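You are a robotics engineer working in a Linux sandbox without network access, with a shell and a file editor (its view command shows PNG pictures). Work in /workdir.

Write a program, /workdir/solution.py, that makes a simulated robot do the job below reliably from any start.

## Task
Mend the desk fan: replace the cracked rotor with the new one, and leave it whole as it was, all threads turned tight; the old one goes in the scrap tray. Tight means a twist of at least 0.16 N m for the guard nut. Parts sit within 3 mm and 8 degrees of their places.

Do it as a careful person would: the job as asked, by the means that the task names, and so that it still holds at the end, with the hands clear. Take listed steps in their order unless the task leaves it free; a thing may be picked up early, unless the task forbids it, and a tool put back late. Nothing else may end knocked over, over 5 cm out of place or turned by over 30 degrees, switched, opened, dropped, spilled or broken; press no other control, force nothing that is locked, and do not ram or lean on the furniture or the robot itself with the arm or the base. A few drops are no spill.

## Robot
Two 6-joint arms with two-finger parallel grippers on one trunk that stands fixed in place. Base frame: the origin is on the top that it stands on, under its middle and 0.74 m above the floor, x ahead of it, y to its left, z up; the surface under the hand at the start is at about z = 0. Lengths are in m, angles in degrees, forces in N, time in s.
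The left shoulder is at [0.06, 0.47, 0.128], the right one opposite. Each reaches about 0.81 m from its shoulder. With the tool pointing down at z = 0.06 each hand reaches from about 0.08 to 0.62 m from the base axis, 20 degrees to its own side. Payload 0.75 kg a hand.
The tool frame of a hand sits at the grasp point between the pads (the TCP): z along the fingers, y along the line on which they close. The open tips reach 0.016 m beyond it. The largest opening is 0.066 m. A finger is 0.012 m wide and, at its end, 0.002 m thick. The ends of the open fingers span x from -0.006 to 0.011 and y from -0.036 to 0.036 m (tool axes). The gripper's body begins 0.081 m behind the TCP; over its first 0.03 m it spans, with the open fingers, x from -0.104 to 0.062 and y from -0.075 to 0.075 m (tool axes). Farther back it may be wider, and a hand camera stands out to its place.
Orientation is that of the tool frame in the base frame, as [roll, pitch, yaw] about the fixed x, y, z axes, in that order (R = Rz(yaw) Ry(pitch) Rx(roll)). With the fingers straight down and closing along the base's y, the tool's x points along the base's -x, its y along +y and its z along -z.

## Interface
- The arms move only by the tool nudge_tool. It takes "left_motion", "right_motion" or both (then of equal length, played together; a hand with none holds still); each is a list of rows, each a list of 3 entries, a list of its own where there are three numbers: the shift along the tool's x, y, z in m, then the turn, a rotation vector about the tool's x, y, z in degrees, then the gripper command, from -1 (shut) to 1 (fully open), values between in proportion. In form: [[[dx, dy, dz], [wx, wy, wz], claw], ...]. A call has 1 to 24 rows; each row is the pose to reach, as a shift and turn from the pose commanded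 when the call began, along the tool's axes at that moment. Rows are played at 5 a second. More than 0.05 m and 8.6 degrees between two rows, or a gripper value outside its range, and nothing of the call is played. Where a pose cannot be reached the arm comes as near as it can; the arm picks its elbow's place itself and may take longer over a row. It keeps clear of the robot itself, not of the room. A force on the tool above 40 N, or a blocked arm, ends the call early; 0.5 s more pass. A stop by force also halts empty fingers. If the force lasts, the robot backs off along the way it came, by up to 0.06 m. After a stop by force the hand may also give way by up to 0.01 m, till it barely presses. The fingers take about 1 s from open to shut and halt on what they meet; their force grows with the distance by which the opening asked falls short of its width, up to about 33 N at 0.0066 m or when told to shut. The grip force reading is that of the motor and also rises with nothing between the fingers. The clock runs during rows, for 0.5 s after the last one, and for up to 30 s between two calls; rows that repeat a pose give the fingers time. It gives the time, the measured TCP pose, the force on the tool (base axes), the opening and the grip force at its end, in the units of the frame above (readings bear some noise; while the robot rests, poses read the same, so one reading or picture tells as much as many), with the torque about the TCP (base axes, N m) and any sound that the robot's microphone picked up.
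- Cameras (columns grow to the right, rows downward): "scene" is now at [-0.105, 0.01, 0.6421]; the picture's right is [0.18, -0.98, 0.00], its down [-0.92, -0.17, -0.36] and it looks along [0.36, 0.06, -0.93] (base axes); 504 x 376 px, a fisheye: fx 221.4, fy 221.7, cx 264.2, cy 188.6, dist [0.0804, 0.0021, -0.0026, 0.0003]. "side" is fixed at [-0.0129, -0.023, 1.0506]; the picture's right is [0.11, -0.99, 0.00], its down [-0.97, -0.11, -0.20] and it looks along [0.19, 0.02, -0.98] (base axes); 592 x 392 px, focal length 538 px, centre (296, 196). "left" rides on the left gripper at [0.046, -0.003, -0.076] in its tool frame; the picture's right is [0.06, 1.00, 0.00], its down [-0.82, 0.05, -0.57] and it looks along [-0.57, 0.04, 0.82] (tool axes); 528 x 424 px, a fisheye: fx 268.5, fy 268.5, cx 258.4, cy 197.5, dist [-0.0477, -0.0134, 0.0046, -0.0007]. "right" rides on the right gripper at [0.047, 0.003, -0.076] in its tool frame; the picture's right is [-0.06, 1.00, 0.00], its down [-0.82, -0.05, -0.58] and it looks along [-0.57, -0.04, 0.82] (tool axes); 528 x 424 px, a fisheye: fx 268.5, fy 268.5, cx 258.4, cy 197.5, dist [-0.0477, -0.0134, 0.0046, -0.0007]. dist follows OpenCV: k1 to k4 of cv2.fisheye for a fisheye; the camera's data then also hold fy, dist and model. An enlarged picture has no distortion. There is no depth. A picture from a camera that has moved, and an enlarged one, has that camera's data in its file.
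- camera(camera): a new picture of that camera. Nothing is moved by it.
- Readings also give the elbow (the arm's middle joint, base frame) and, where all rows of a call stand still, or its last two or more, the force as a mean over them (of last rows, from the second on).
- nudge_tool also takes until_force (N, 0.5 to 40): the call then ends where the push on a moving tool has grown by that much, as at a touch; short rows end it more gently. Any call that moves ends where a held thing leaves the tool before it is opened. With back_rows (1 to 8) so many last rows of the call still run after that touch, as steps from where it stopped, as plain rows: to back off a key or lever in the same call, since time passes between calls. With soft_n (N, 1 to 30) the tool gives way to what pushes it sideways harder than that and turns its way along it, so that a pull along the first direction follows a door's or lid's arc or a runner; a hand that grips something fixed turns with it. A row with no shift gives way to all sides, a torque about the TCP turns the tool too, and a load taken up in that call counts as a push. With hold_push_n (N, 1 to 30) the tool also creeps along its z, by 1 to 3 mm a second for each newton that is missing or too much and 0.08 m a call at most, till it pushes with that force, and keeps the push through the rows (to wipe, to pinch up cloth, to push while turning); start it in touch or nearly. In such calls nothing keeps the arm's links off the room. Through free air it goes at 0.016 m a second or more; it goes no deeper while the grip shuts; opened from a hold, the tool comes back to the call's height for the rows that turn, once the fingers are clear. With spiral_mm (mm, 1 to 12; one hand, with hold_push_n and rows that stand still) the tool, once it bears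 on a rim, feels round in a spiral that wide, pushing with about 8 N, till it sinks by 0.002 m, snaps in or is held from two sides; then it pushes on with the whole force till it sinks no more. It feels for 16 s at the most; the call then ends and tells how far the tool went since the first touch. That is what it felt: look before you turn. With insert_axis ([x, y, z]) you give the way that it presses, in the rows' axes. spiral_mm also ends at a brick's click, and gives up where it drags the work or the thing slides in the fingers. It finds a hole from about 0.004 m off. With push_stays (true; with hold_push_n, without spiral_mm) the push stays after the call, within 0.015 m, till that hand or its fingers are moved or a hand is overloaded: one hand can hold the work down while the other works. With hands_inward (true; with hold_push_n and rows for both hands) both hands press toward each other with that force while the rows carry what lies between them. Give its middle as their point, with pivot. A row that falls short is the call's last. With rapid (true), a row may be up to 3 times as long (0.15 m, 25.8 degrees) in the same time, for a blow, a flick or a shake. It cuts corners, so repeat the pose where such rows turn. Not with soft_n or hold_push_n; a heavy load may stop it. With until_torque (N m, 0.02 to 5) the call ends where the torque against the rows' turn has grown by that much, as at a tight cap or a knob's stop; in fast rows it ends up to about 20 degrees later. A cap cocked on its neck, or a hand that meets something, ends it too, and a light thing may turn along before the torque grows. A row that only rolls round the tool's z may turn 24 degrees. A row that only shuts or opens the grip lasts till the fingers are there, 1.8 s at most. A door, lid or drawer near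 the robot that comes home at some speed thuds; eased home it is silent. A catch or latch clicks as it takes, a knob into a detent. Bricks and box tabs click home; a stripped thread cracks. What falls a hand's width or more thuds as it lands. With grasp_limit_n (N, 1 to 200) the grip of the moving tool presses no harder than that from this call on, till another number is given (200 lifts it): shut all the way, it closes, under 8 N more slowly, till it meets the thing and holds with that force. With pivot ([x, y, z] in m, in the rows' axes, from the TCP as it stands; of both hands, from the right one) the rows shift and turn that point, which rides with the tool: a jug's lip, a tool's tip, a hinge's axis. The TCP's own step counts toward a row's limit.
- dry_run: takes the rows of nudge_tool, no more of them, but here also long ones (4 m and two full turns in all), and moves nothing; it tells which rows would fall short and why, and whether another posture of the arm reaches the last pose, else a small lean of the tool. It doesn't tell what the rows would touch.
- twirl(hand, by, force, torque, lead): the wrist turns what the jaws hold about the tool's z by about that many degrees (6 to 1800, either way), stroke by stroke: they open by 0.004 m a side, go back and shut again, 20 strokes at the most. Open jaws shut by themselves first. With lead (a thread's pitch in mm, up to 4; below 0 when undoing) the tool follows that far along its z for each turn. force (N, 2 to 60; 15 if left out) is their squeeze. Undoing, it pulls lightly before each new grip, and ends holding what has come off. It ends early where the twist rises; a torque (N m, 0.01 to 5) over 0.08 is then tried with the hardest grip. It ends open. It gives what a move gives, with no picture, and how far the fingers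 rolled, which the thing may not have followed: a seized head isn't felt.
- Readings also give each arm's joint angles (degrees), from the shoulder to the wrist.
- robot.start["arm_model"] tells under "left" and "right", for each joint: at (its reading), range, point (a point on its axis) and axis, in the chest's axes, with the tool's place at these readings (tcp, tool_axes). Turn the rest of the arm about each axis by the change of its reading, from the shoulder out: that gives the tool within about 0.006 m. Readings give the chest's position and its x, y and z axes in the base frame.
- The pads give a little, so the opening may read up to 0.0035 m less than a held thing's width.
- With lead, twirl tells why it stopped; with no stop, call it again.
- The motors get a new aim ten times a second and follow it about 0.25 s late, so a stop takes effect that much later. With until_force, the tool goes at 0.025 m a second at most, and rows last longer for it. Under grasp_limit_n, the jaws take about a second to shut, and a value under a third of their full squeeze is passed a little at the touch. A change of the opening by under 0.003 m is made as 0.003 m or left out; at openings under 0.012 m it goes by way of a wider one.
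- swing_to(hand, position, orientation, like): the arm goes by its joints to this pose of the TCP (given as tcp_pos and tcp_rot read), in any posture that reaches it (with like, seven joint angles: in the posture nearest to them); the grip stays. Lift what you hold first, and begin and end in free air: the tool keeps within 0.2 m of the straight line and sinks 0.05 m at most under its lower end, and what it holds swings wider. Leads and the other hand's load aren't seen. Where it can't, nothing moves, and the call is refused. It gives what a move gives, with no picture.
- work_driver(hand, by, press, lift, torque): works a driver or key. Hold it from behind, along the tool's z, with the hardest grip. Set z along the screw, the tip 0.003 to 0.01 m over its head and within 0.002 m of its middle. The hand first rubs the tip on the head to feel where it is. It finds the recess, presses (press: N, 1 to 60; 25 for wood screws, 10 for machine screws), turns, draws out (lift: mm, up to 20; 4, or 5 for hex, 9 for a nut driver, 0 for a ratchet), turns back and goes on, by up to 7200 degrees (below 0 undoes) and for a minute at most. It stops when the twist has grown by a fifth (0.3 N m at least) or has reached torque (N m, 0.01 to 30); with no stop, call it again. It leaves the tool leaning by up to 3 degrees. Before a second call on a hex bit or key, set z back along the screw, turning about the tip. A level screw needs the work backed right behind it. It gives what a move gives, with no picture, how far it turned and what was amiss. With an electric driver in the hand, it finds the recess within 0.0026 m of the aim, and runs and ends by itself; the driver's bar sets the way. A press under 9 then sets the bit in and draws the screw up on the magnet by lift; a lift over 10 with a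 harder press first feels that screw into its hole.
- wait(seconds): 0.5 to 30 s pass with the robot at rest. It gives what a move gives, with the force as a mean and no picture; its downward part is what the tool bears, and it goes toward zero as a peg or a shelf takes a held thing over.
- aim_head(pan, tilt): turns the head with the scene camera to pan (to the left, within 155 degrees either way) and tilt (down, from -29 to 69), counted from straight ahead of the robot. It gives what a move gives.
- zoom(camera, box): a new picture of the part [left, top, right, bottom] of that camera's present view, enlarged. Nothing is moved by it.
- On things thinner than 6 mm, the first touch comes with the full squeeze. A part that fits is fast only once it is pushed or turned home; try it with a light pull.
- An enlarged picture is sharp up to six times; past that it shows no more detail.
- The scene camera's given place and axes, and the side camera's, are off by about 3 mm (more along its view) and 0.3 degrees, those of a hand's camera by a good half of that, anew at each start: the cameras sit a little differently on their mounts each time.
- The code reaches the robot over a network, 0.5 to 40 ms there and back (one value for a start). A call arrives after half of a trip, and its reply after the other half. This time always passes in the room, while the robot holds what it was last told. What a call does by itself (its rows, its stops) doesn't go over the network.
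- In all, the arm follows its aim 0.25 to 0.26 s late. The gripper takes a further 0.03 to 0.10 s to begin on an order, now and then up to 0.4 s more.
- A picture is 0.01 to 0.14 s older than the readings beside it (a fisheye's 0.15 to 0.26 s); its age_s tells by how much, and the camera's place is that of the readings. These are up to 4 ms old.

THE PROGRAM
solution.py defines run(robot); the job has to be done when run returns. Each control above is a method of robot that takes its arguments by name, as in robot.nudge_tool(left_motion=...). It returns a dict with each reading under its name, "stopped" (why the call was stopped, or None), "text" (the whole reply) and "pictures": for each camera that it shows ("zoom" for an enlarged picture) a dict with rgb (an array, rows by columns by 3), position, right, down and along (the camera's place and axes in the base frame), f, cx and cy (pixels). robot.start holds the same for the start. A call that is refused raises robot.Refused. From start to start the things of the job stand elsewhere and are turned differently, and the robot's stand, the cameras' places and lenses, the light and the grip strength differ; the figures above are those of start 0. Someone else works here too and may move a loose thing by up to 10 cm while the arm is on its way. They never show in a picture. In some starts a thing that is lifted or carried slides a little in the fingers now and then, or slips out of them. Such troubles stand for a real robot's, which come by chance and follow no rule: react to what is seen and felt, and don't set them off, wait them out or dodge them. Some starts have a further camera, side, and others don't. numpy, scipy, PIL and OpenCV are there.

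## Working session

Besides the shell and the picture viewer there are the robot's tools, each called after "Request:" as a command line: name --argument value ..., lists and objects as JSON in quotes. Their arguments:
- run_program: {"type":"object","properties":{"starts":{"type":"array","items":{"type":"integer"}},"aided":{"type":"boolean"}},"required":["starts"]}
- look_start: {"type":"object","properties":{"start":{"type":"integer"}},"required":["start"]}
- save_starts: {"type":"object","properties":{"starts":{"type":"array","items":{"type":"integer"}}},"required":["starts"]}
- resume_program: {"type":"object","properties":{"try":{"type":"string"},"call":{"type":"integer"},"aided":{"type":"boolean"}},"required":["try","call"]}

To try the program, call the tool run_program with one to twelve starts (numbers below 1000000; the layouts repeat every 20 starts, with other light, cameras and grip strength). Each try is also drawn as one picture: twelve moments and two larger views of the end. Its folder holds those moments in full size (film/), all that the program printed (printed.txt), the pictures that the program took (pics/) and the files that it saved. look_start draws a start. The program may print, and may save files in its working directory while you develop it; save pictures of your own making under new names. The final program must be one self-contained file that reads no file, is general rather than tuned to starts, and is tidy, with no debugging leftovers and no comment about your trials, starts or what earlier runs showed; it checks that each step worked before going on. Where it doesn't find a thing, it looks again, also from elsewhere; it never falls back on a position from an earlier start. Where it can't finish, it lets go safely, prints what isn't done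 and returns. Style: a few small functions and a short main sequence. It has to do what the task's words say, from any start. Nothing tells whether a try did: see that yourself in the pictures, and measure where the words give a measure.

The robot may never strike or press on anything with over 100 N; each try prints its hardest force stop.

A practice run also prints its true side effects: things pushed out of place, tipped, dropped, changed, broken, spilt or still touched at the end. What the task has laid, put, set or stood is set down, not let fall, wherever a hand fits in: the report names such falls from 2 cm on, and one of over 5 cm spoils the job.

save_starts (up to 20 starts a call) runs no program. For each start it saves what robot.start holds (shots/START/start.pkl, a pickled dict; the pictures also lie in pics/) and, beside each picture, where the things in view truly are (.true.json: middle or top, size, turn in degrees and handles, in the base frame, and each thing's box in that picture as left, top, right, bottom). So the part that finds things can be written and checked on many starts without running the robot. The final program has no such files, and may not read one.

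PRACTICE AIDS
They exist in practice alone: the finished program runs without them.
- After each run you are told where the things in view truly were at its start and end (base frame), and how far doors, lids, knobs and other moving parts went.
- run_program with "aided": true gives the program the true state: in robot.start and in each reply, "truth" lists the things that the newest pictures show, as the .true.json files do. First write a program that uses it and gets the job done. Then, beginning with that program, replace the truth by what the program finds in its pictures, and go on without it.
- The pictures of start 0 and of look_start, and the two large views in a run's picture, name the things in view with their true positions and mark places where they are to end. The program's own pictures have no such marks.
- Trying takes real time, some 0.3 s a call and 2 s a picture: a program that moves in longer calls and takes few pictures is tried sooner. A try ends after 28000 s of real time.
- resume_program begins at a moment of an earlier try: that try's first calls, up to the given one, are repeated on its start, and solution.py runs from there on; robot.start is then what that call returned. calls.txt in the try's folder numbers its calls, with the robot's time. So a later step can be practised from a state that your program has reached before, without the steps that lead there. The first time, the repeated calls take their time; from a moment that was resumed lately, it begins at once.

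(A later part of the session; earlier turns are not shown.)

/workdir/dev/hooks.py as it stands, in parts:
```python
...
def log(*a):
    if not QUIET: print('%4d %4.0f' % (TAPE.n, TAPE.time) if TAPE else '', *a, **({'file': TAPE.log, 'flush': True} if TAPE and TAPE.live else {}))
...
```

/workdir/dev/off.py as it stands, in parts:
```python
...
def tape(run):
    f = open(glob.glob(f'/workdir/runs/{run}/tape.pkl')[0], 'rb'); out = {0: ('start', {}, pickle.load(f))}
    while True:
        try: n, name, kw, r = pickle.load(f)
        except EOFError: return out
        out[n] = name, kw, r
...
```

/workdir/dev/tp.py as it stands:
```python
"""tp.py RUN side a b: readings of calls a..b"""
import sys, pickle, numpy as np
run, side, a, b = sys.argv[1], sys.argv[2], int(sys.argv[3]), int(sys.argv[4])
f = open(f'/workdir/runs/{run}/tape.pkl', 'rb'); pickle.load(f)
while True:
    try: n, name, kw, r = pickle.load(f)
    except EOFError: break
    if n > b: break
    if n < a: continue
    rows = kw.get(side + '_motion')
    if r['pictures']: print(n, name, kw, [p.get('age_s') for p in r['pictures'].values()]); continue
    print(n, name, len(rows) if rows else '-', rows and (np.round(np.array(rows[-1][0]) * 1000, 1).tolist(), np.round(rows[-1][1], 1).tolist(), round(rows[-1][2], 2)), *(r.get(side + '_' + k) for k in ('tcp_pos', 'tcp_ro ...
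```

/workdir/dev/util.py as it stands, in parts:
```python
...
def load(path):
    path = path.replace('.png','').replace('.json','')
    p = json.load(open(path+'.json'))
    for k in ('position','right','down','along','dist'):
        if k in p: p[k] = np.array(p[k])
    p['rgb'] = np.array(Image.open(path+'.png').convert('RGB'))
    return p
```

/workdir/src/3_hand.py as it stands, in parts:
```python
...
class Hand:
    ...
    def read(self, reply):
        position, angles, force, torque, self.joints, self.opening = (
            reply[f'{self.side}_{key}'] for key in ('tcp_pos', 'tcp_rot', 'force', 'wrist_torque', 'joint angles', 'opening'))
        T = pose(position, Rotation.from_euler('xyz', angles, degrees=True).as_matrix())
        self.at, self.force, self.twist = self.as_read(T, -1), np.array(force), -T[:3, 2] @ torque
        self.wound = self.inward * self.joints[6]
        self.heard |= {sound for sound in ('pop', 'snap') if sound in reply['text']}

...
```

View /tmp/m.png

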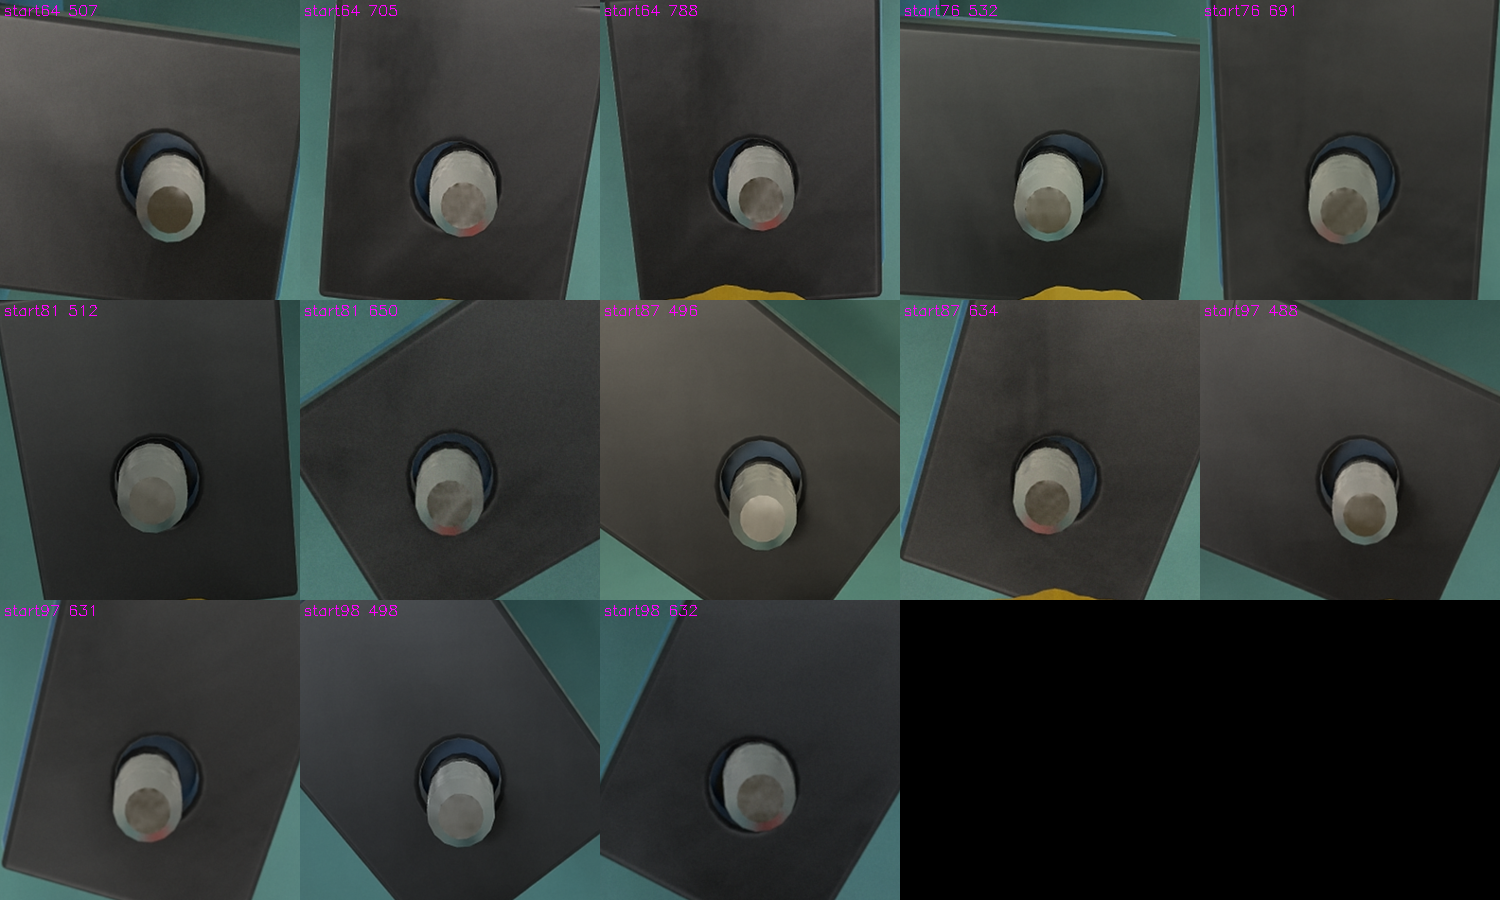

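```bash
cd /workdir && sed -n '/==== step 6/,/ after /p' runs/060_start97/log.txt | grep -E "fit (fan|nut|stud) r|stud|misfit|true|gap" | tail -32 | cut -c1-200; cat > /tmp/p4.py <<'EOF'
import cv2, numpy as np
ims = []
for run, ns in (('060_start97', (485, 492, 498)), ('060_start64', (504, 513, 528))):
    import glob
    fs = sorted(glob.glob(f'/workdir/runs/{run}/fits/*_fan.jpg'))
    row = []
    for n in ns:
        f = min(fs, key=lambda f: abs(int(f.split('/')[-1][:4]) - n)); im = cv2.imread(f)[0:560, 250:790].copy(); cv2.putText(im, f[-13:], (5, 540), 0, 1, (255, 0, 255), 2); row.append(im)
    ims.append(np.hstack(row))
cv2.imwrite('/tmp/m.png', np.vstack(ims))
EOF
python3 /tmp/p4.py
```

```text
 481  672   fit nut r q 0.95 n 44 d [0.2 -0.1 -0.3 0.0 -0.0 0.0] sd [0.3 0.2 0.6 0.1 0.1 0.1] at [334.2 -134.4 133.6] y-99 t0.2 TRUE [334.0 -138.0 141.0] y-132.0 t1
 481  672   fit fan r q 0.78 n 104 d [0.2 0.6 0.1 0.0 -0.2 0.2] sd [0.4 0.2 1.3 0.4 0.6 0.2] at [335.2 -133.4 99.5] y-80 t0.2 TRUE [322.0 -49.0 53.0] y-82.0 t0
 485  678   fit nut r q 0.86 n 44 d [0.0 -0.2 0.4 -0.0 0.0 0.0] sd [0.3 0.2 0.6 0.1 0.1 0.1] at [324.0 -142.7 120.8] y107 t0.3 TRUE [322.0 -147.0 128.0] y74.0 t1
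 485  678   fit fan r q 0.86 n 112 d [0.8 1.5 -0.5 0.1 0.1 -0.1] sd [0.3 0.2 0.9 0.4 0.4 0.2] at [336.0 -132.0 99.0] y-80 t0.2 TRUE [322.0 -49.0 53.0] y-82.0 t0
 486  678   fit stud r q 1.00 n 32 d [-1.0 -1.4 0.0 0.0 -0.0 -0.0] sd [0.2 0.2 0.1 0.1 0.1 0.1] at [335.1 -133.3 99.0] y-80 t0.2 
 486  678   stud [-1.0 -1.4 0.0] tool [-1.6 0.5 -0.0] q 1.00
 491  683   fit nut r q 0.98 n 44 d [-0.0 0.1 -0.1 -0.0 0.0 0.0] sd [0.3 0.2 0.6 0.1 0.1 0.1] at [334.0 -133.7 111.1] y107 t0.1 TRUE [333.0 -139.0 118.0] y74.0 t1
 491  683   fit fan r q 0.79 n 63 d [-0.0 -0.3 0.3 0.1 0.0 -0.1] sd [0.2 0.2 0.7 0.2 0.3 0.3] at [336.0 -132.3 99.2] y-80 t0.3 TRUE [322.0 -49.0 53.0] y-82.0 t0
 497  691   fit nut r q 1.00 n 44 d [0.1 -0.1 -0.5 0.0 -0.0 -0.0] sd [0.3 0.2 0.6 0.1 0.1 0.1] at [335.4 -134.3 104.8] y107 t0.5 TRUE [334.0 -139.0 112.0] y76.0 t0
 497  691   gap -0.5
 498  691   fit nut r q 1.00 n 44 d [-0.0 -0.0 -0.0 0.0 -0.0 -0.0] sd [0.3 0.2 0.6 0.1 0.1 0.1] at [335.4 -134.3 104.7] y107 t0.5 TRUE [334.0 -139.0 112.0] y76.0 t0
 498  691   fit fan r q 0.81 n 58 d [-2.0 -1.5 0.1 0.2 0.1 -0.3] sd [0.2 0.2 0.3 0.2 0.3 0.3] at [334.1 -133.7 98.3] y-80 t0.5 TRUE [322.0 -50.0 53.0] y-82.0 t0
 498  691   misfit [2.3 0.6 -0.5] [-5.1 -6.2  5.9]
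 499  691     true [('k fan', [0.322, -0.05, 0.053], -82.0, 0), ('d nut', [0.334, -0.139, 0.112], 76.0, 0)]
 501  694   fit nut r q 0.91 n 44 d [0.0 -0.1 -0.1 -0.0 -0.0 -0.0] sd [0.3 0.2 0.6 0.1 0.1 0.1] at [333.8 -135.4 111.8] y107 t0.5 TRUE [333.0 -140.0 119.0] y77.0 t3
 501  694   fit fan r q 0.78 n 64 d [0.7 -6.3 -0.2 -0.1 -0.0 0.5] sd [0.2 0.2 0.6 0.2 0.3 0.3] at [334.8 -140.1 98.0] y-80 t0.4 TRUE [321.0 -56.0 53.0] y-82.0 t0
 507  702   fit nut r q 1.00 n 44 d [0.0 0.3 -0.4 0.0 -0.0 -0.0] sd [0.3 0.2 0.6 0.1 0.1 0.1] at [334.3 -141.1 104.9] y107 t0.4 TRUE [333.0 -146.0 112.0] y79.0 t0
 507  702   gap 0.9
 508  702   fit nut r q 1.00 n 44 d [-0.0 -0.0 -0.0 0.0 -0.0 -0.0] sd [0.3 0.2 0.6 0.1 0.1 0.1] at [334.2 -141.2 104.9] y107 t0.4 TRUE [333.0 -146.0 112.0] y79.0 t0
 508  702   fit fan r q 0.81 n 59 d [-1.6 -1.6 0.0 0.0 0.1 -0.6] sd [0.2 0.2 0.3 0.2 0.3 0.3] at [333.2 -141.7 98.4] y-80 t0.5 TRUE [321.0 -57.0 53.0] y-82.0 t0
 508  702   misfit [2.8 -0.4 -0.5] [-1.9 -1.8  8.2]
 509  702     true [('k fan', [0.321, -0.057, 0.053], -82.0, 0), ('d nut', [0.333, -0.146, 0.112], 79.0, 0)]
 511  705   fit nut r q 0.95 n 44 d [-0.1 -0.1 -0.3 -0.0 -0.0 -0.0] sd [0.3 0.2 0.6 0.1 0.1 0.1] at [332.4 -143.9 112.7] y106 t0.5 TRUE [331.0 -148.0 120.0] y78.0 t3
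 511  705   fit fan r q 0.78 n 65 d [0.4 -7.2 -0.1 -0.0 -0.0 0.7] sd [0.2 0.2 0.6 0.2 0.3 0.3] at [333.6 -149.0 98.2] y-79 t0.4 TRUE [320.0 -64.0 53.0] y-82.0 t0
 516  711   fit nut r q 1.00 n 44 d [0.1 0.0 0.0 -0.0 0.0 0.0] sd [0.3 0.2 0.6 0.1 0.1 0.1] at [332.5 -150.7 105.5] y107 t0.5 TRUE [331.0 -155.0 113.0] y79.0 t3
 516  711   gap 1.3
 517  711   fit nut r q 1.00 n 44 d [0.0 -0.0 0.0 -0.0 0.0 0.0] sd [0.3 0.2 0.6 0.1 0.1 0.1] at [332.5 -150.7 105.5] y107 t0.5 TRUE [331.0 -155.0 113.0] y79.0 t3
 517  711   fit fan r q 0.76 n 59 d [-0.5 0.0 -0.1 -0.1 -0.1 0.1] sd [0.2 0.2 0.3 0.2 0.2 0.3] at [333.1 -149.0 98.9] y-79 t0.3 TRUE [320.0 -64.0 53.0] y-82.0 t0
 517  711   misfit [0.1 0.5 -0.7] [-3.6 -3.6  8.6]
 518  711     true [('k fan', [0.32, -0.064, 0.053], -82.0, 0), ('d nut', [0.331, -0.155, 0.113], 79.0, 3)]
 523  723   fit nut r q 0.98 n 44 d [-0.1 -0.3 0.4 0.0 -0.0 -0.0] sd [0.2 0.3 0.6 0.1 0.1 0.1] at [332.1 -149.8 103.9] y135 t1.0 TRUE [331.0 -154.0 112.0] y108.0 t0
 523  723   fit fan r q 0.92 n 88 d [0.2 -1.1 0.4 0.0 0.0 0.0] sd [4.3 0.8 0.6 0.3 0.3 2.8] at [333.3 -150.0 99.2] y-79 t0.3 TRUE [320.0 -65.0 53.0] y-83.0 t0
```

View /tmp/m.png

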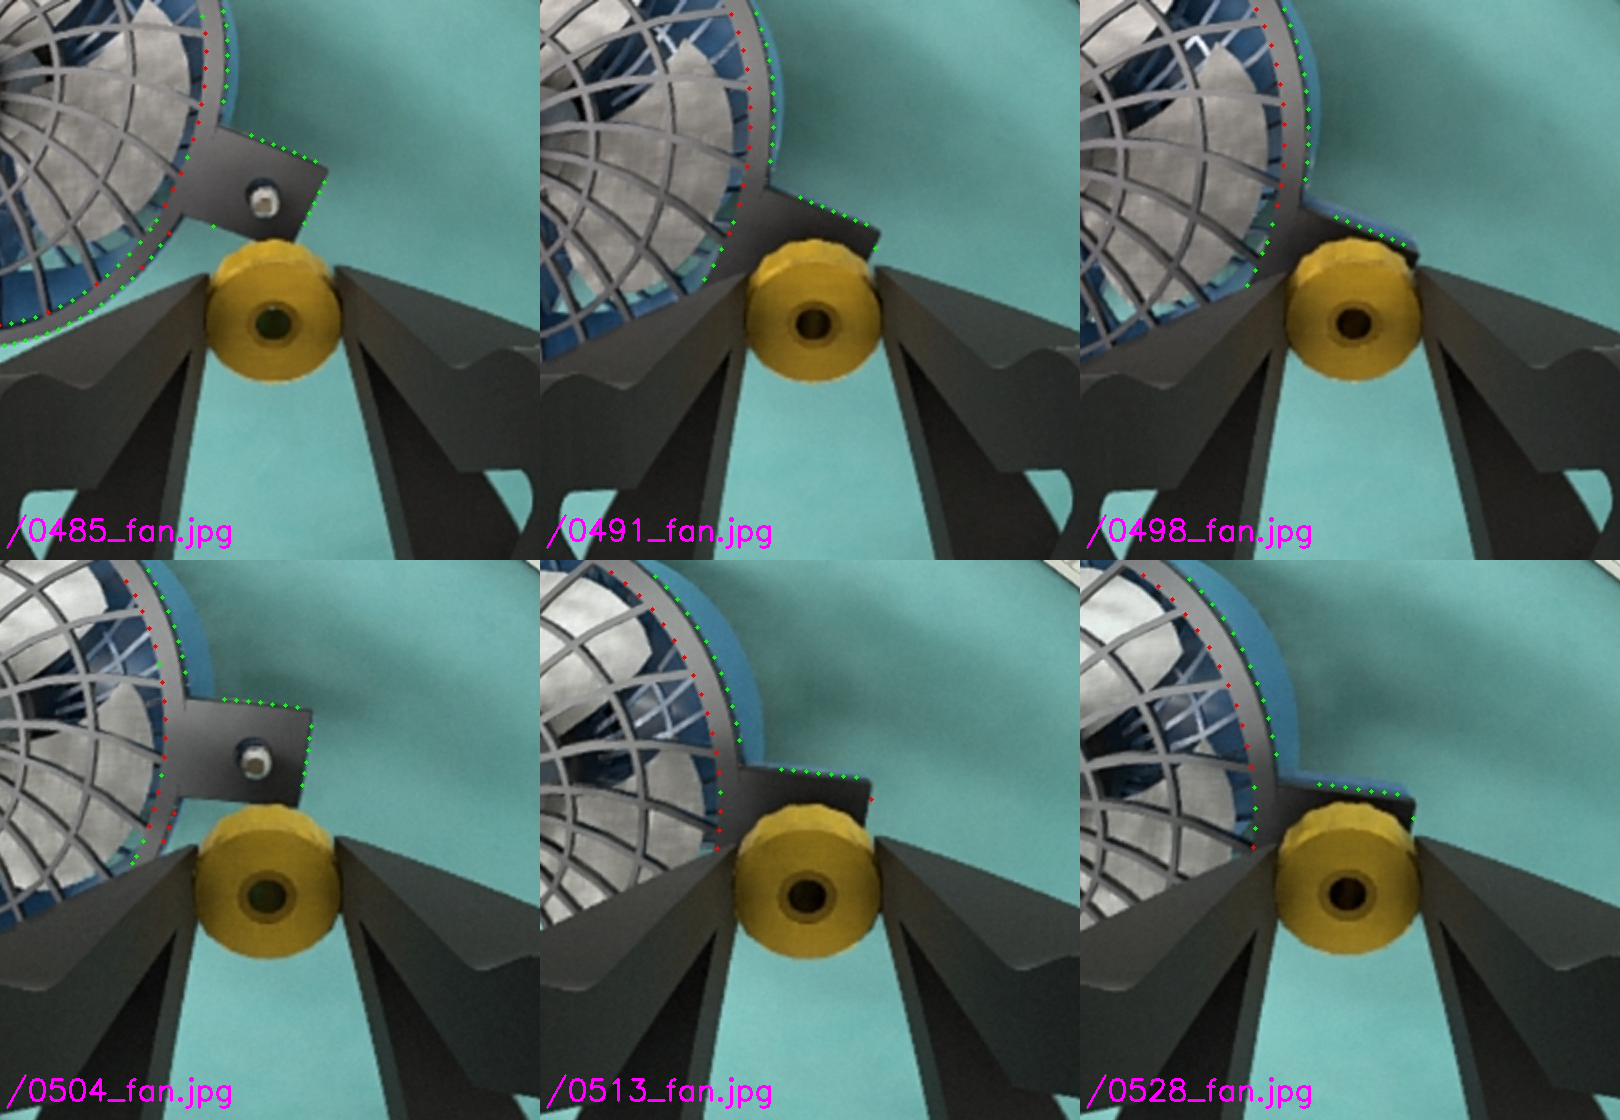

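```bash
cd /workdir && cat > /tmp/p5.py <<'EOF'
import glob, pickle, cv2, numpy as np
for run in sorted(glob.glob('/workdir/runs/060*')):
    L = open(run + '/log.txt').read().split('==== step 6')[1].split('\n'); info = {}
    for i, l in enumerate(L):
        if '  stud ' in l: info[int(l.split()[0])] = 'STUD ' + l.split('stud')[1][:16]
        if 'misfit' in l: info[int(l.split()[0])] = ' land d' + L[i - 1].split(' d ')[1][:16] + ' misfit' + l.split('misfit')[1][:12]
        if '  after' in l: info[int(l.split()[0])] = ' after ' + l.split('after')[1][:14]
    f = open(run + '/tape.pkl', 'rb'); pickle.load(f); print(run[-8:])
    while True:
        try: n, name, kw, r = pickle.load(f)
        except EOFError: break
        if n in info:
            t = {x['name']: x for x in r['truth'] if 'centre' in x}
            if 'fan guard' in t and 'desk fan' in t:
                g, a = t['fan guard'], t['desk fan']
                print('  ', n, '%-50s' % info[n], a['centre'][:2], a['yaw'], a['tilt'], 'guard', ((np.array(g['centre']) - a['centre']) * 1000).round(), g['yaw'] - a['yaw'], g['tilt'])
EOF
timeout 300 python3 /tmp/p5.py
```

```text
_start64
   505 STUD  [-0.6 -1.5 0.0]                              [0.348, -0.04] -74.0 0 guard [ 1.  1. 51.] 0.0 0
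   519  land d[0.3 -3.0 0.1 0. misfit [1.0 -1.2 -         [0.349, -0.042] -75.0 0 guard [ 1.  0. 51.] 0.0 0
   528  land d[-1.4 -2.0 0.0 0 misfit [2.3 -0.9 -         [0.35, -0.048] -75.0 0 guard [-1. -1. 51.] 0.0 0
   539  land d[-0.4 -4.0 -0.0  misfit [2.7 -3.3 -         [0.349, -0.057] -75.0 0 guard [ 0.  0. 51.] 0.0 0
   552  land d[-0.5 0.7 0.1 0. misfit [-0.2 1.0 -         [0.35, -0.061] -74.0 0 guard [ 0. -1. 51.] -1.0 0
   558  after  [1.5 2.4 -0.9                              [0.353, -0.062] -77.0 0 guard [ 0. -1. 51.] 0.0 0
   703 STUD  [-0.8 0.2 0.0]                               [0.354, -0.072] -78.0 0 guard [ 1.  0. 51.] 0.0 0
   786 STUD  [-0.9 0.3 0.0]                               [0.353, -0.061] -68.0 0 guard [ 0.  0. 51.] 0.0 0
   800  land d[-0.5 0.7 0.1 -0 misfit [0.8 -0.2 -         [0.353, -0.061] -68.0 0 guard [ 0.  1. 51.] 0.0 0
   806  after  [0.4 -0.3 -1.                              [0.353, -0.061] -68.0 0 guard [ 0.  1. 51.] 0.0 0
_start76
   530 STUD  [-1.2 0.1 0.0]                               [0.345, 0.033] -61.0 0 guard [ 1.  0. 51.] 0.0 0
   542  land d[-0.5 -0.7 0.1 0 misfit [0.4 0.4 -0         [0.345, 0.033] -61.0 0 guard [ 1. -1. 51.] 0.0 0
   548  after  [1.1 0.9 -0.6                              [0.345, 0.033] -61.0 0 guard [ 0. -1. 51.] 0.0 0
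   689 STUD  [0.1 1.6 0.0] t                              [0.338, 0.031] -65.0 0 guard [ 0. -1. 51.] 0.0 0
   701  land d[-0.3 0.6 0.1 -0 misfit [0.7 0.1 -0         [0.337, 0.032] -65.0 0 guard [ 0. -1. 51.] 0.0 0
   707  after  [0.4 -0.4 -1.                              [0.337, 0.031] -65.0 0 guard [ 0.  0. 51.] 0.0 0
_start81
   510 STUD  [-0.5 -0.0 0.0]                              [0.291, 0.011] -127.0 0 guard [ 0. -1. 51.] 0.0 0
   522  land d[0.1 -1.2 0.2 0. misfit [0.5 -0.3 -         [0.29, 0.01] -126.0 0 guard [ 1.  0. 51.] 0.0 0
   528  after  [1.1 -0.4 -0.                              [0.29, 0.01] -126.0 0 guard [ 0.  0. 51.] -1.0 0
   648 STUD  [0.1 1.0 0.0] t                              [0.287, 0.011] -127.0 0 guard [ 0.  0. 51.] 0.0 0
   662  land d[-1.0 1.0 0.1 -0 misfit [0.4 -0.0 -         [0.286, 0.012] -126.0 0 guard [ 0.  0. 51.] -1.0 0
   668  after  [0.4 -0.1 -0.                              [0.286, 0.012] -127.0 0 guard [ 0.  0. 51.] 0.0 0
_start87
   494 STUD  [-1.0 -1.2 0.0]                              [0.303, -0.02] -87.0 0 guard [ 1.  1. 51.] 0.0 0
   506  land d[-1.2 -0.7 0.1 0 misfit [1.6 0.6 -0         [0.303, -0.02] -87.0 0 guard [ 0.  0. 51.] 0.0 0
   515  land d[0.3 -0.2 -0.1 - misfit [-0.5 0.2 -         [0.302, -0.026] -87.0 0 guard [ 1. -1. 51.] 0.0 0
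   521  after  [0.5 1.3 -1.4                              [0.302, -0.027] -88.0 0 guard [ 1. -1. 51.] 0.0 0
   632 STUD  [0.6 0.8 0.0] t                              [0.303, -0.028] -88.0 0 guard [-1.  0. 51.] 0.0 0
   643  land d[0.0 0.8 0.1 -0. misfit [0.4 -0.1 -         [0.303, -0.028] -88.0 0 guard [-1.  0. 51.] 0.0 0
   649  after  [0.7 0.0 -1.1                              [0.303, -0.028] -88.0 0 guard [-1.  0. 51.] 0.0 0
_start97
   486 STUD  [-1.0 -1.4 0.0]                              [0.322, -0.049] -82.0 0 guard [ 1.  1. 51.] 0.0 0
   498  land d[-2.0 -1.5 0.1 0 misfit [2.3 0.6 -0         [0.322, -0.05] -82.0 0 guard [-1.  1. 51.] 0.0 0
   508  land d[-1.6 -1.6 0.0 0 misfit [2.8 -0.4 -         [0.321, -0.057] -82.0 0 guard [ 0.  0. 51.] 0.0 0
   517  land d[-0.5 0.0 -0.1 - misfit [0.1 0.5 -0         [0.32, -0.064] -82.0 0 guard [-1. -1. 51.] 0.0 0
   523  after  [-0.3 1.7 -1.                              [0.32, -0.065] -83.0 0 guard [-1. -1. 51.] 0.0 0
   629 STUD  [0.3 1.6 0.0] t                              [0.322, -0.067] -85.0 0 guard [-1. -1. 51.] -1.0 0
   637  land d[0.2 0.8 0.1 -0. misfit [0.5 0.1 -0         [0.322, -0.066] -85.0 0 guard [-1. -2. 51.] 0.0 0
   643  after  [1.0 -0.2 -1.                              [0.322, -0.066] -85.0 0 guard [-1. -1. 51.] -1.0 0
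_start98
   496 STUD  [-1.1 -1.2 0.0]                              [0.281, -0.027] -96.0 0 guard [ 1.  1. 51.] 0.0 0
   509  land d[-0.9 -0.2 0.1 0 misfit [0.6 0.4 -0         [0.281, -0.027] -96.0 0 guard [ 1.  1. 51.] 0.0 0
   515  after  [1.5 0.1 -0.8                              [0.281, -0.027] -97.0 0 guard [ 0.  1. 51.] 0.0 0
   630 STUD  [-0.6 0.1 0.0]                               [0.283, -0.028] -96.0 0 guard [ 0.  1. 51.] 0.0 0
   645  land d[0.2 -0.1 -0.2 0 misfit [1.4 -0.4 -         [0.283, -0.027] -96.0 0 guard [ 0.  0. 51.] 0.0 0
   651  after  [1.2 -1.3 0.6                              [0.283, -0.028] -96.0 0 guard [ 0.  1. 51.] -1.0 0
```

```bash
cd /workdir && awk '$1>=703 && $1<=722' runs/060_start64/log.txt | cut -c1-200; cat > /tmp/p4.py <<'EOF'
import cv2, numpy as np, glob
row = []
for run, ns in (('060_start64', (702, 710, 720)),):
    fs = sorted(glob.glob(f'/workdir/runs/{run}/fits/*_fan.jpg'))
    for n in ns:
        f = min(fs, key=lambda f: abs(int(f.split('/')[-1][:4]) - n)); im = cv2.imread(f)[0:560, 250:790].copy(); cv2.putText(im, f[-13:], (5, 540), 0, 1, (255, 0, 255), 2); row.append(im)
cv2.imwrite('/tmp/m.png', np.hstack(row))
EOF
python3 /tmp/p4.py
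```

```text
 703 1020   fit stud l q 1.00 n 32 d [-0.8 0.2 0.0 -0.0 0.0 -0.0] sd [0.1 0.2 0.1 0.1 0.1 0.1] at [333.3 12.5 99.4] y-77 t0.2 
 703 1020   stud [-0.8 0.2 0.0] tool [-0.5 0.7 -0.0] q 1.00
 708 1027   settle 3 [1.0 0.1 0.2 -0.3 -0.1 -0.1] bias [0.5 -1.0 5.5 -0.7 -0.4 -0.1]
 709 1027   fit nut l q 0.98 n 45 d [-0.1 0.0 0.2 0.0 0.0 0.0] sd [0.2 0.3 0.6 0.1 0.1 0.1] at [332.2 12.5 113.3] y62 t0.1 TRUE [334.0 16.0 120.0] y91.0 t1
 709 1027   fit fan l q 0.93 n 89 d [-0.4 0.0 -0.3 0.0 -0.0 -0.0] sd [0.3 0.2 0.5 0.3 0.3 0.2] at [333.7 12.3 99.1] y-77 t0.1 TRUE [354.0 -72.0 53.0] y-78.0 t0
 714 1038   settle 5 [-0.1 -0.1 -0.1 -0.2 -0.1 0.1] bias [0.8 -0.6 6.4 -0.7 -0.4 0.2]
 715 1039     sink [2.5] [333.5 13.5 131.0] [ 3.9 -5.9  5.3]
 716 1040     sink [5.7] [332.8 14.3 125.3] [-8.2 14.7 -4.1]
 717 1041     sink [2.7] [333.1 14.2 122.6] [-9.6 16.2 -1.9]
 718 1042     sink [0.0] [333.0 14.5 122.6] [ 2.3 -3.8 10.8]
 719 1042   fit nut l q 0.84 n 45 d [0.0 0.1 -0.2 -0.0 -0.0 0.0] sd [0.2 0.3 0.6 0.1 0.1 0.1] at [332.8 13.4 99.1] y62 t1.2 TRUE [335.0 17.0 107.0] y91.0 t1
 719 1042   gap -6.1
 720 1042   fit nut l q 0.84 n 45 d [0.0 0.0 -0.0 -0.0 -0.0 0.0] sd [0.2 0.3 0.6 0.1 0.1 0.1] at [332.8 13.4 99.0] y62 t1.2 TRUE [335.0 17.0 107.0] y91.0 t1
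 720 1042   fit fan l q 0.39 n 93 d [-4.2 12.3 0.0 -0.0 0.0 -1.0] sd [4.2 1.0 0.3 0.3 0.3 2.8] at [329.5 24.6 92.5] y-78 t0.2 TRUE [353.0 -61.0 53.0] y-68.0 t0
 720 1042 TROUBLE doing up the left nut the fan is not where it was
```

View /tmp/m.png

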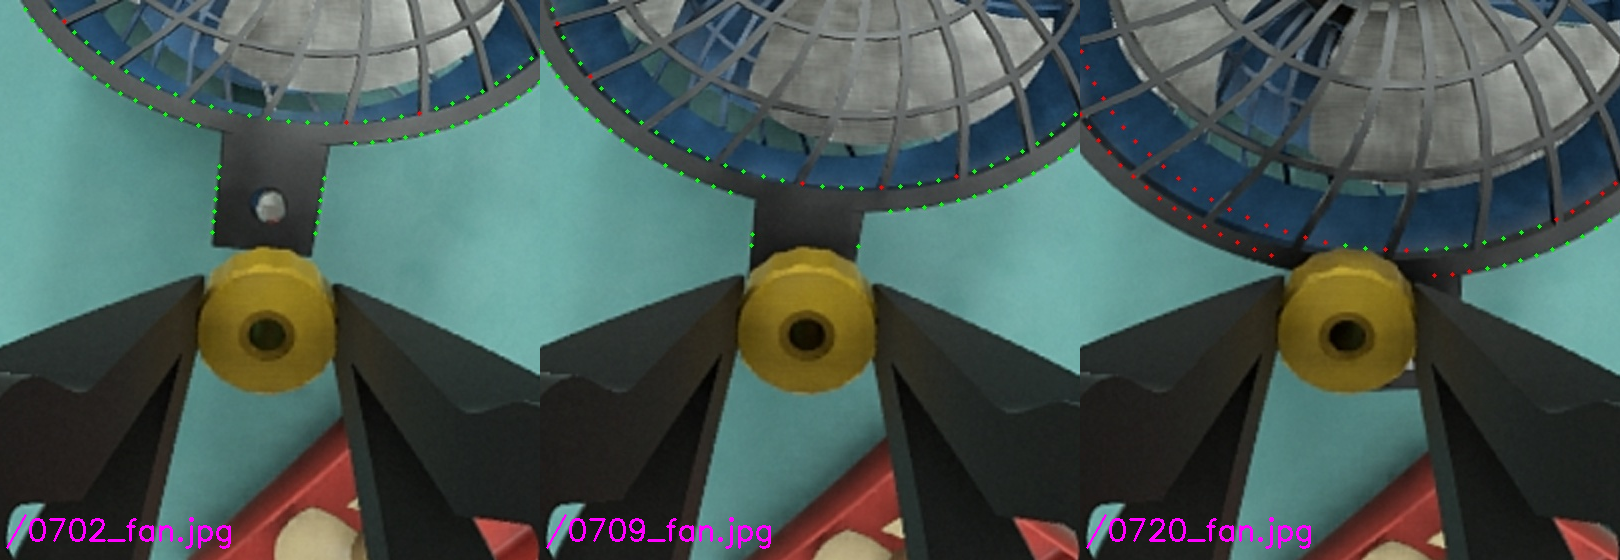

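```bash
cd /workdir && timeout 200 python3 dev/tp.py 060_start64 left 701 720 | cut -c1-200; grep -h "settle [45]" runs/060*/log.txt | wc -l;  grep -h "settle" runs/060*/log.txt | wc -l
```

```text
701 nudge_tool 8 ([-17.4, 2.0, 14.3], [-0.2, 0.2, 0.5], -1.0) [0.3288, 0.0286, 0.1432] [179.6, -1.3, -73.1] [-0.8, 1.5, 1.8] [-0.12, -0.04, -0.02] 0.0241 33.6 j7 165.2 
702 camera {'camera': 'left'} [0.22]
703 camera {'camera': 'left'} [0.232]
704 camera {'camera': 'left'} [0.222]
705 zoom {'camera': 'left', 'box': [214, 56, 302, 144]} [0.239]
706 nudge_tool 8 ([15.0, 0.1, 6.9], [0.1, 0.0, -0.1], -1.0) [0.3345, 0.0148, 0.1367] [179.6, -1.3, -73.2] [0.4, -2.4, 4.3] [0.25, 0.21, -0.03] 0.0241 33.1 j7 165.4 
707 nudge_tool 8 ([0.1, 1.0, -0.1], [0.0, 0.0, -0.1], -1.0) [0.3336, 0.0146, 0.1342] [179.6, -1.0, -72.7] [-6.7, 10.6, -1.6] [-0.02, -0.1, -0.02] 0.0241 33.2 j7 166.0 
708 nudge_tool 8 ([0.2, 0.4, -1.8], [0.0, 0.2, 0.2], -1.0) [0.3322, 0.0141, 0.1366] [179.6, -1.0, -72.9] [-5.3, 9.8, -0.2] [0.24, 0.17, 0.03] 0.0241 33.1 j7 166.0 
709 camera {'camera': 'left'} [0.207]
710 nudge_tool 8 ([-0.1, -0.3, 3.3], [0.0, 0.2, 0.1], -1.0) [0.3326, 0.0137, 0.1354] [179.8, -1.7, -73.2] [2.4, -4.1, 6.8] [0.19, 0.17, 0.01] 0.0241 33.0 j7 165.6 
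711 nudge_tool 8 ([-0.3, -0.3, 1.4], [-0.1, -0.3, -0.1], -1.0) [0.3322, 0.0146, 0.1307] [179.8, -1.1, -73.2] [-7.2, 13.0, -2.1] [-0.1, -0.01, -0.01] 0.0242 33.2 j7 165.6 
712 nudge_tool 8 ([0.5, -0.3, -1.9], [-0.1, 0.1, -0.1], -1.0) [0.3321, 0.0148, 0.1309] [179.3, -0.6, -73.1] [-12.7, 21.4, -6.4] [-0.29, -0.06, 0.0] 0.0241 33.4 j7 165.6 
713 nudge_tool 8 ([0.6, -0.4, -1.7], [0.3, 0.5, -0.0], -1.0) [0.3339, 0.013, 0.1352] [179.8, -1.9, -73.1] [-0.1, -0.3, 4.2] [0.14, 0.08, 0.02] 0.0241 33.6 j7 165.6 
714 nudge_tool 8 ([-1.1, 0.5, 1.2], [-0.1, -0.4, -0.0], -1.0) [0.3329, 0.0143, 0.1335] [179.6, -1.0, -73.2] [-10.6, 16.5, -4.3] [-0.29, -0.16, -0.02] 0.0241 33.4 j7 165.6 
715 nudge_tool 2 ([-0.1, -0.0, 4.0], [-0.1, -0.4, -0.0], -1.0) [0.3335, 0.0135, 0.131] [179.6, -1.1, -73.1] [3.9, -5.9, 5.3] [0.21, 0.17, -0.01] 0.0241 32.8 j7 165.6 
716 nudge_tool 2 ([-0.1, -0.0, 4.0], [-0.1, -0.4, -0.0], -1.0) [0.3328, 0.0143, 0.1253] [179.4, -0.2, -73.2] [-8.2, 14.7, -4.1] [-0.17, -0.07, 0.01] 0.0241 33.1 j7 165.6 
717 nudge_tool 2 ([-0.1, -0.0, 4.0], [-0.1, -0.4, -0.0], -1.0) [0.3331, 0.0142, 0.1226] [179.4, -0.1, -73.2] [-9.6, 16.2, -1.9] [-0.23, -0.06, 0.03] 0.0241 32.8 j7 165.6 
718 nudge_tool 2 ([-0.0, -0.0, 4.0], [-0.0, -0.0, 0.0], -1.0) [0.333, 0.0145, 0.1226] [179.4, 0.0, -73.2] [2.3, -3.8, 10.8] [0.39, 0.24, 0.02] 0.0241 33.3 j7 165.6 
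719 camera {'camera': 'left'} [0.214]
720 camera {'camera': 'left'} [0.223]
26
422
```

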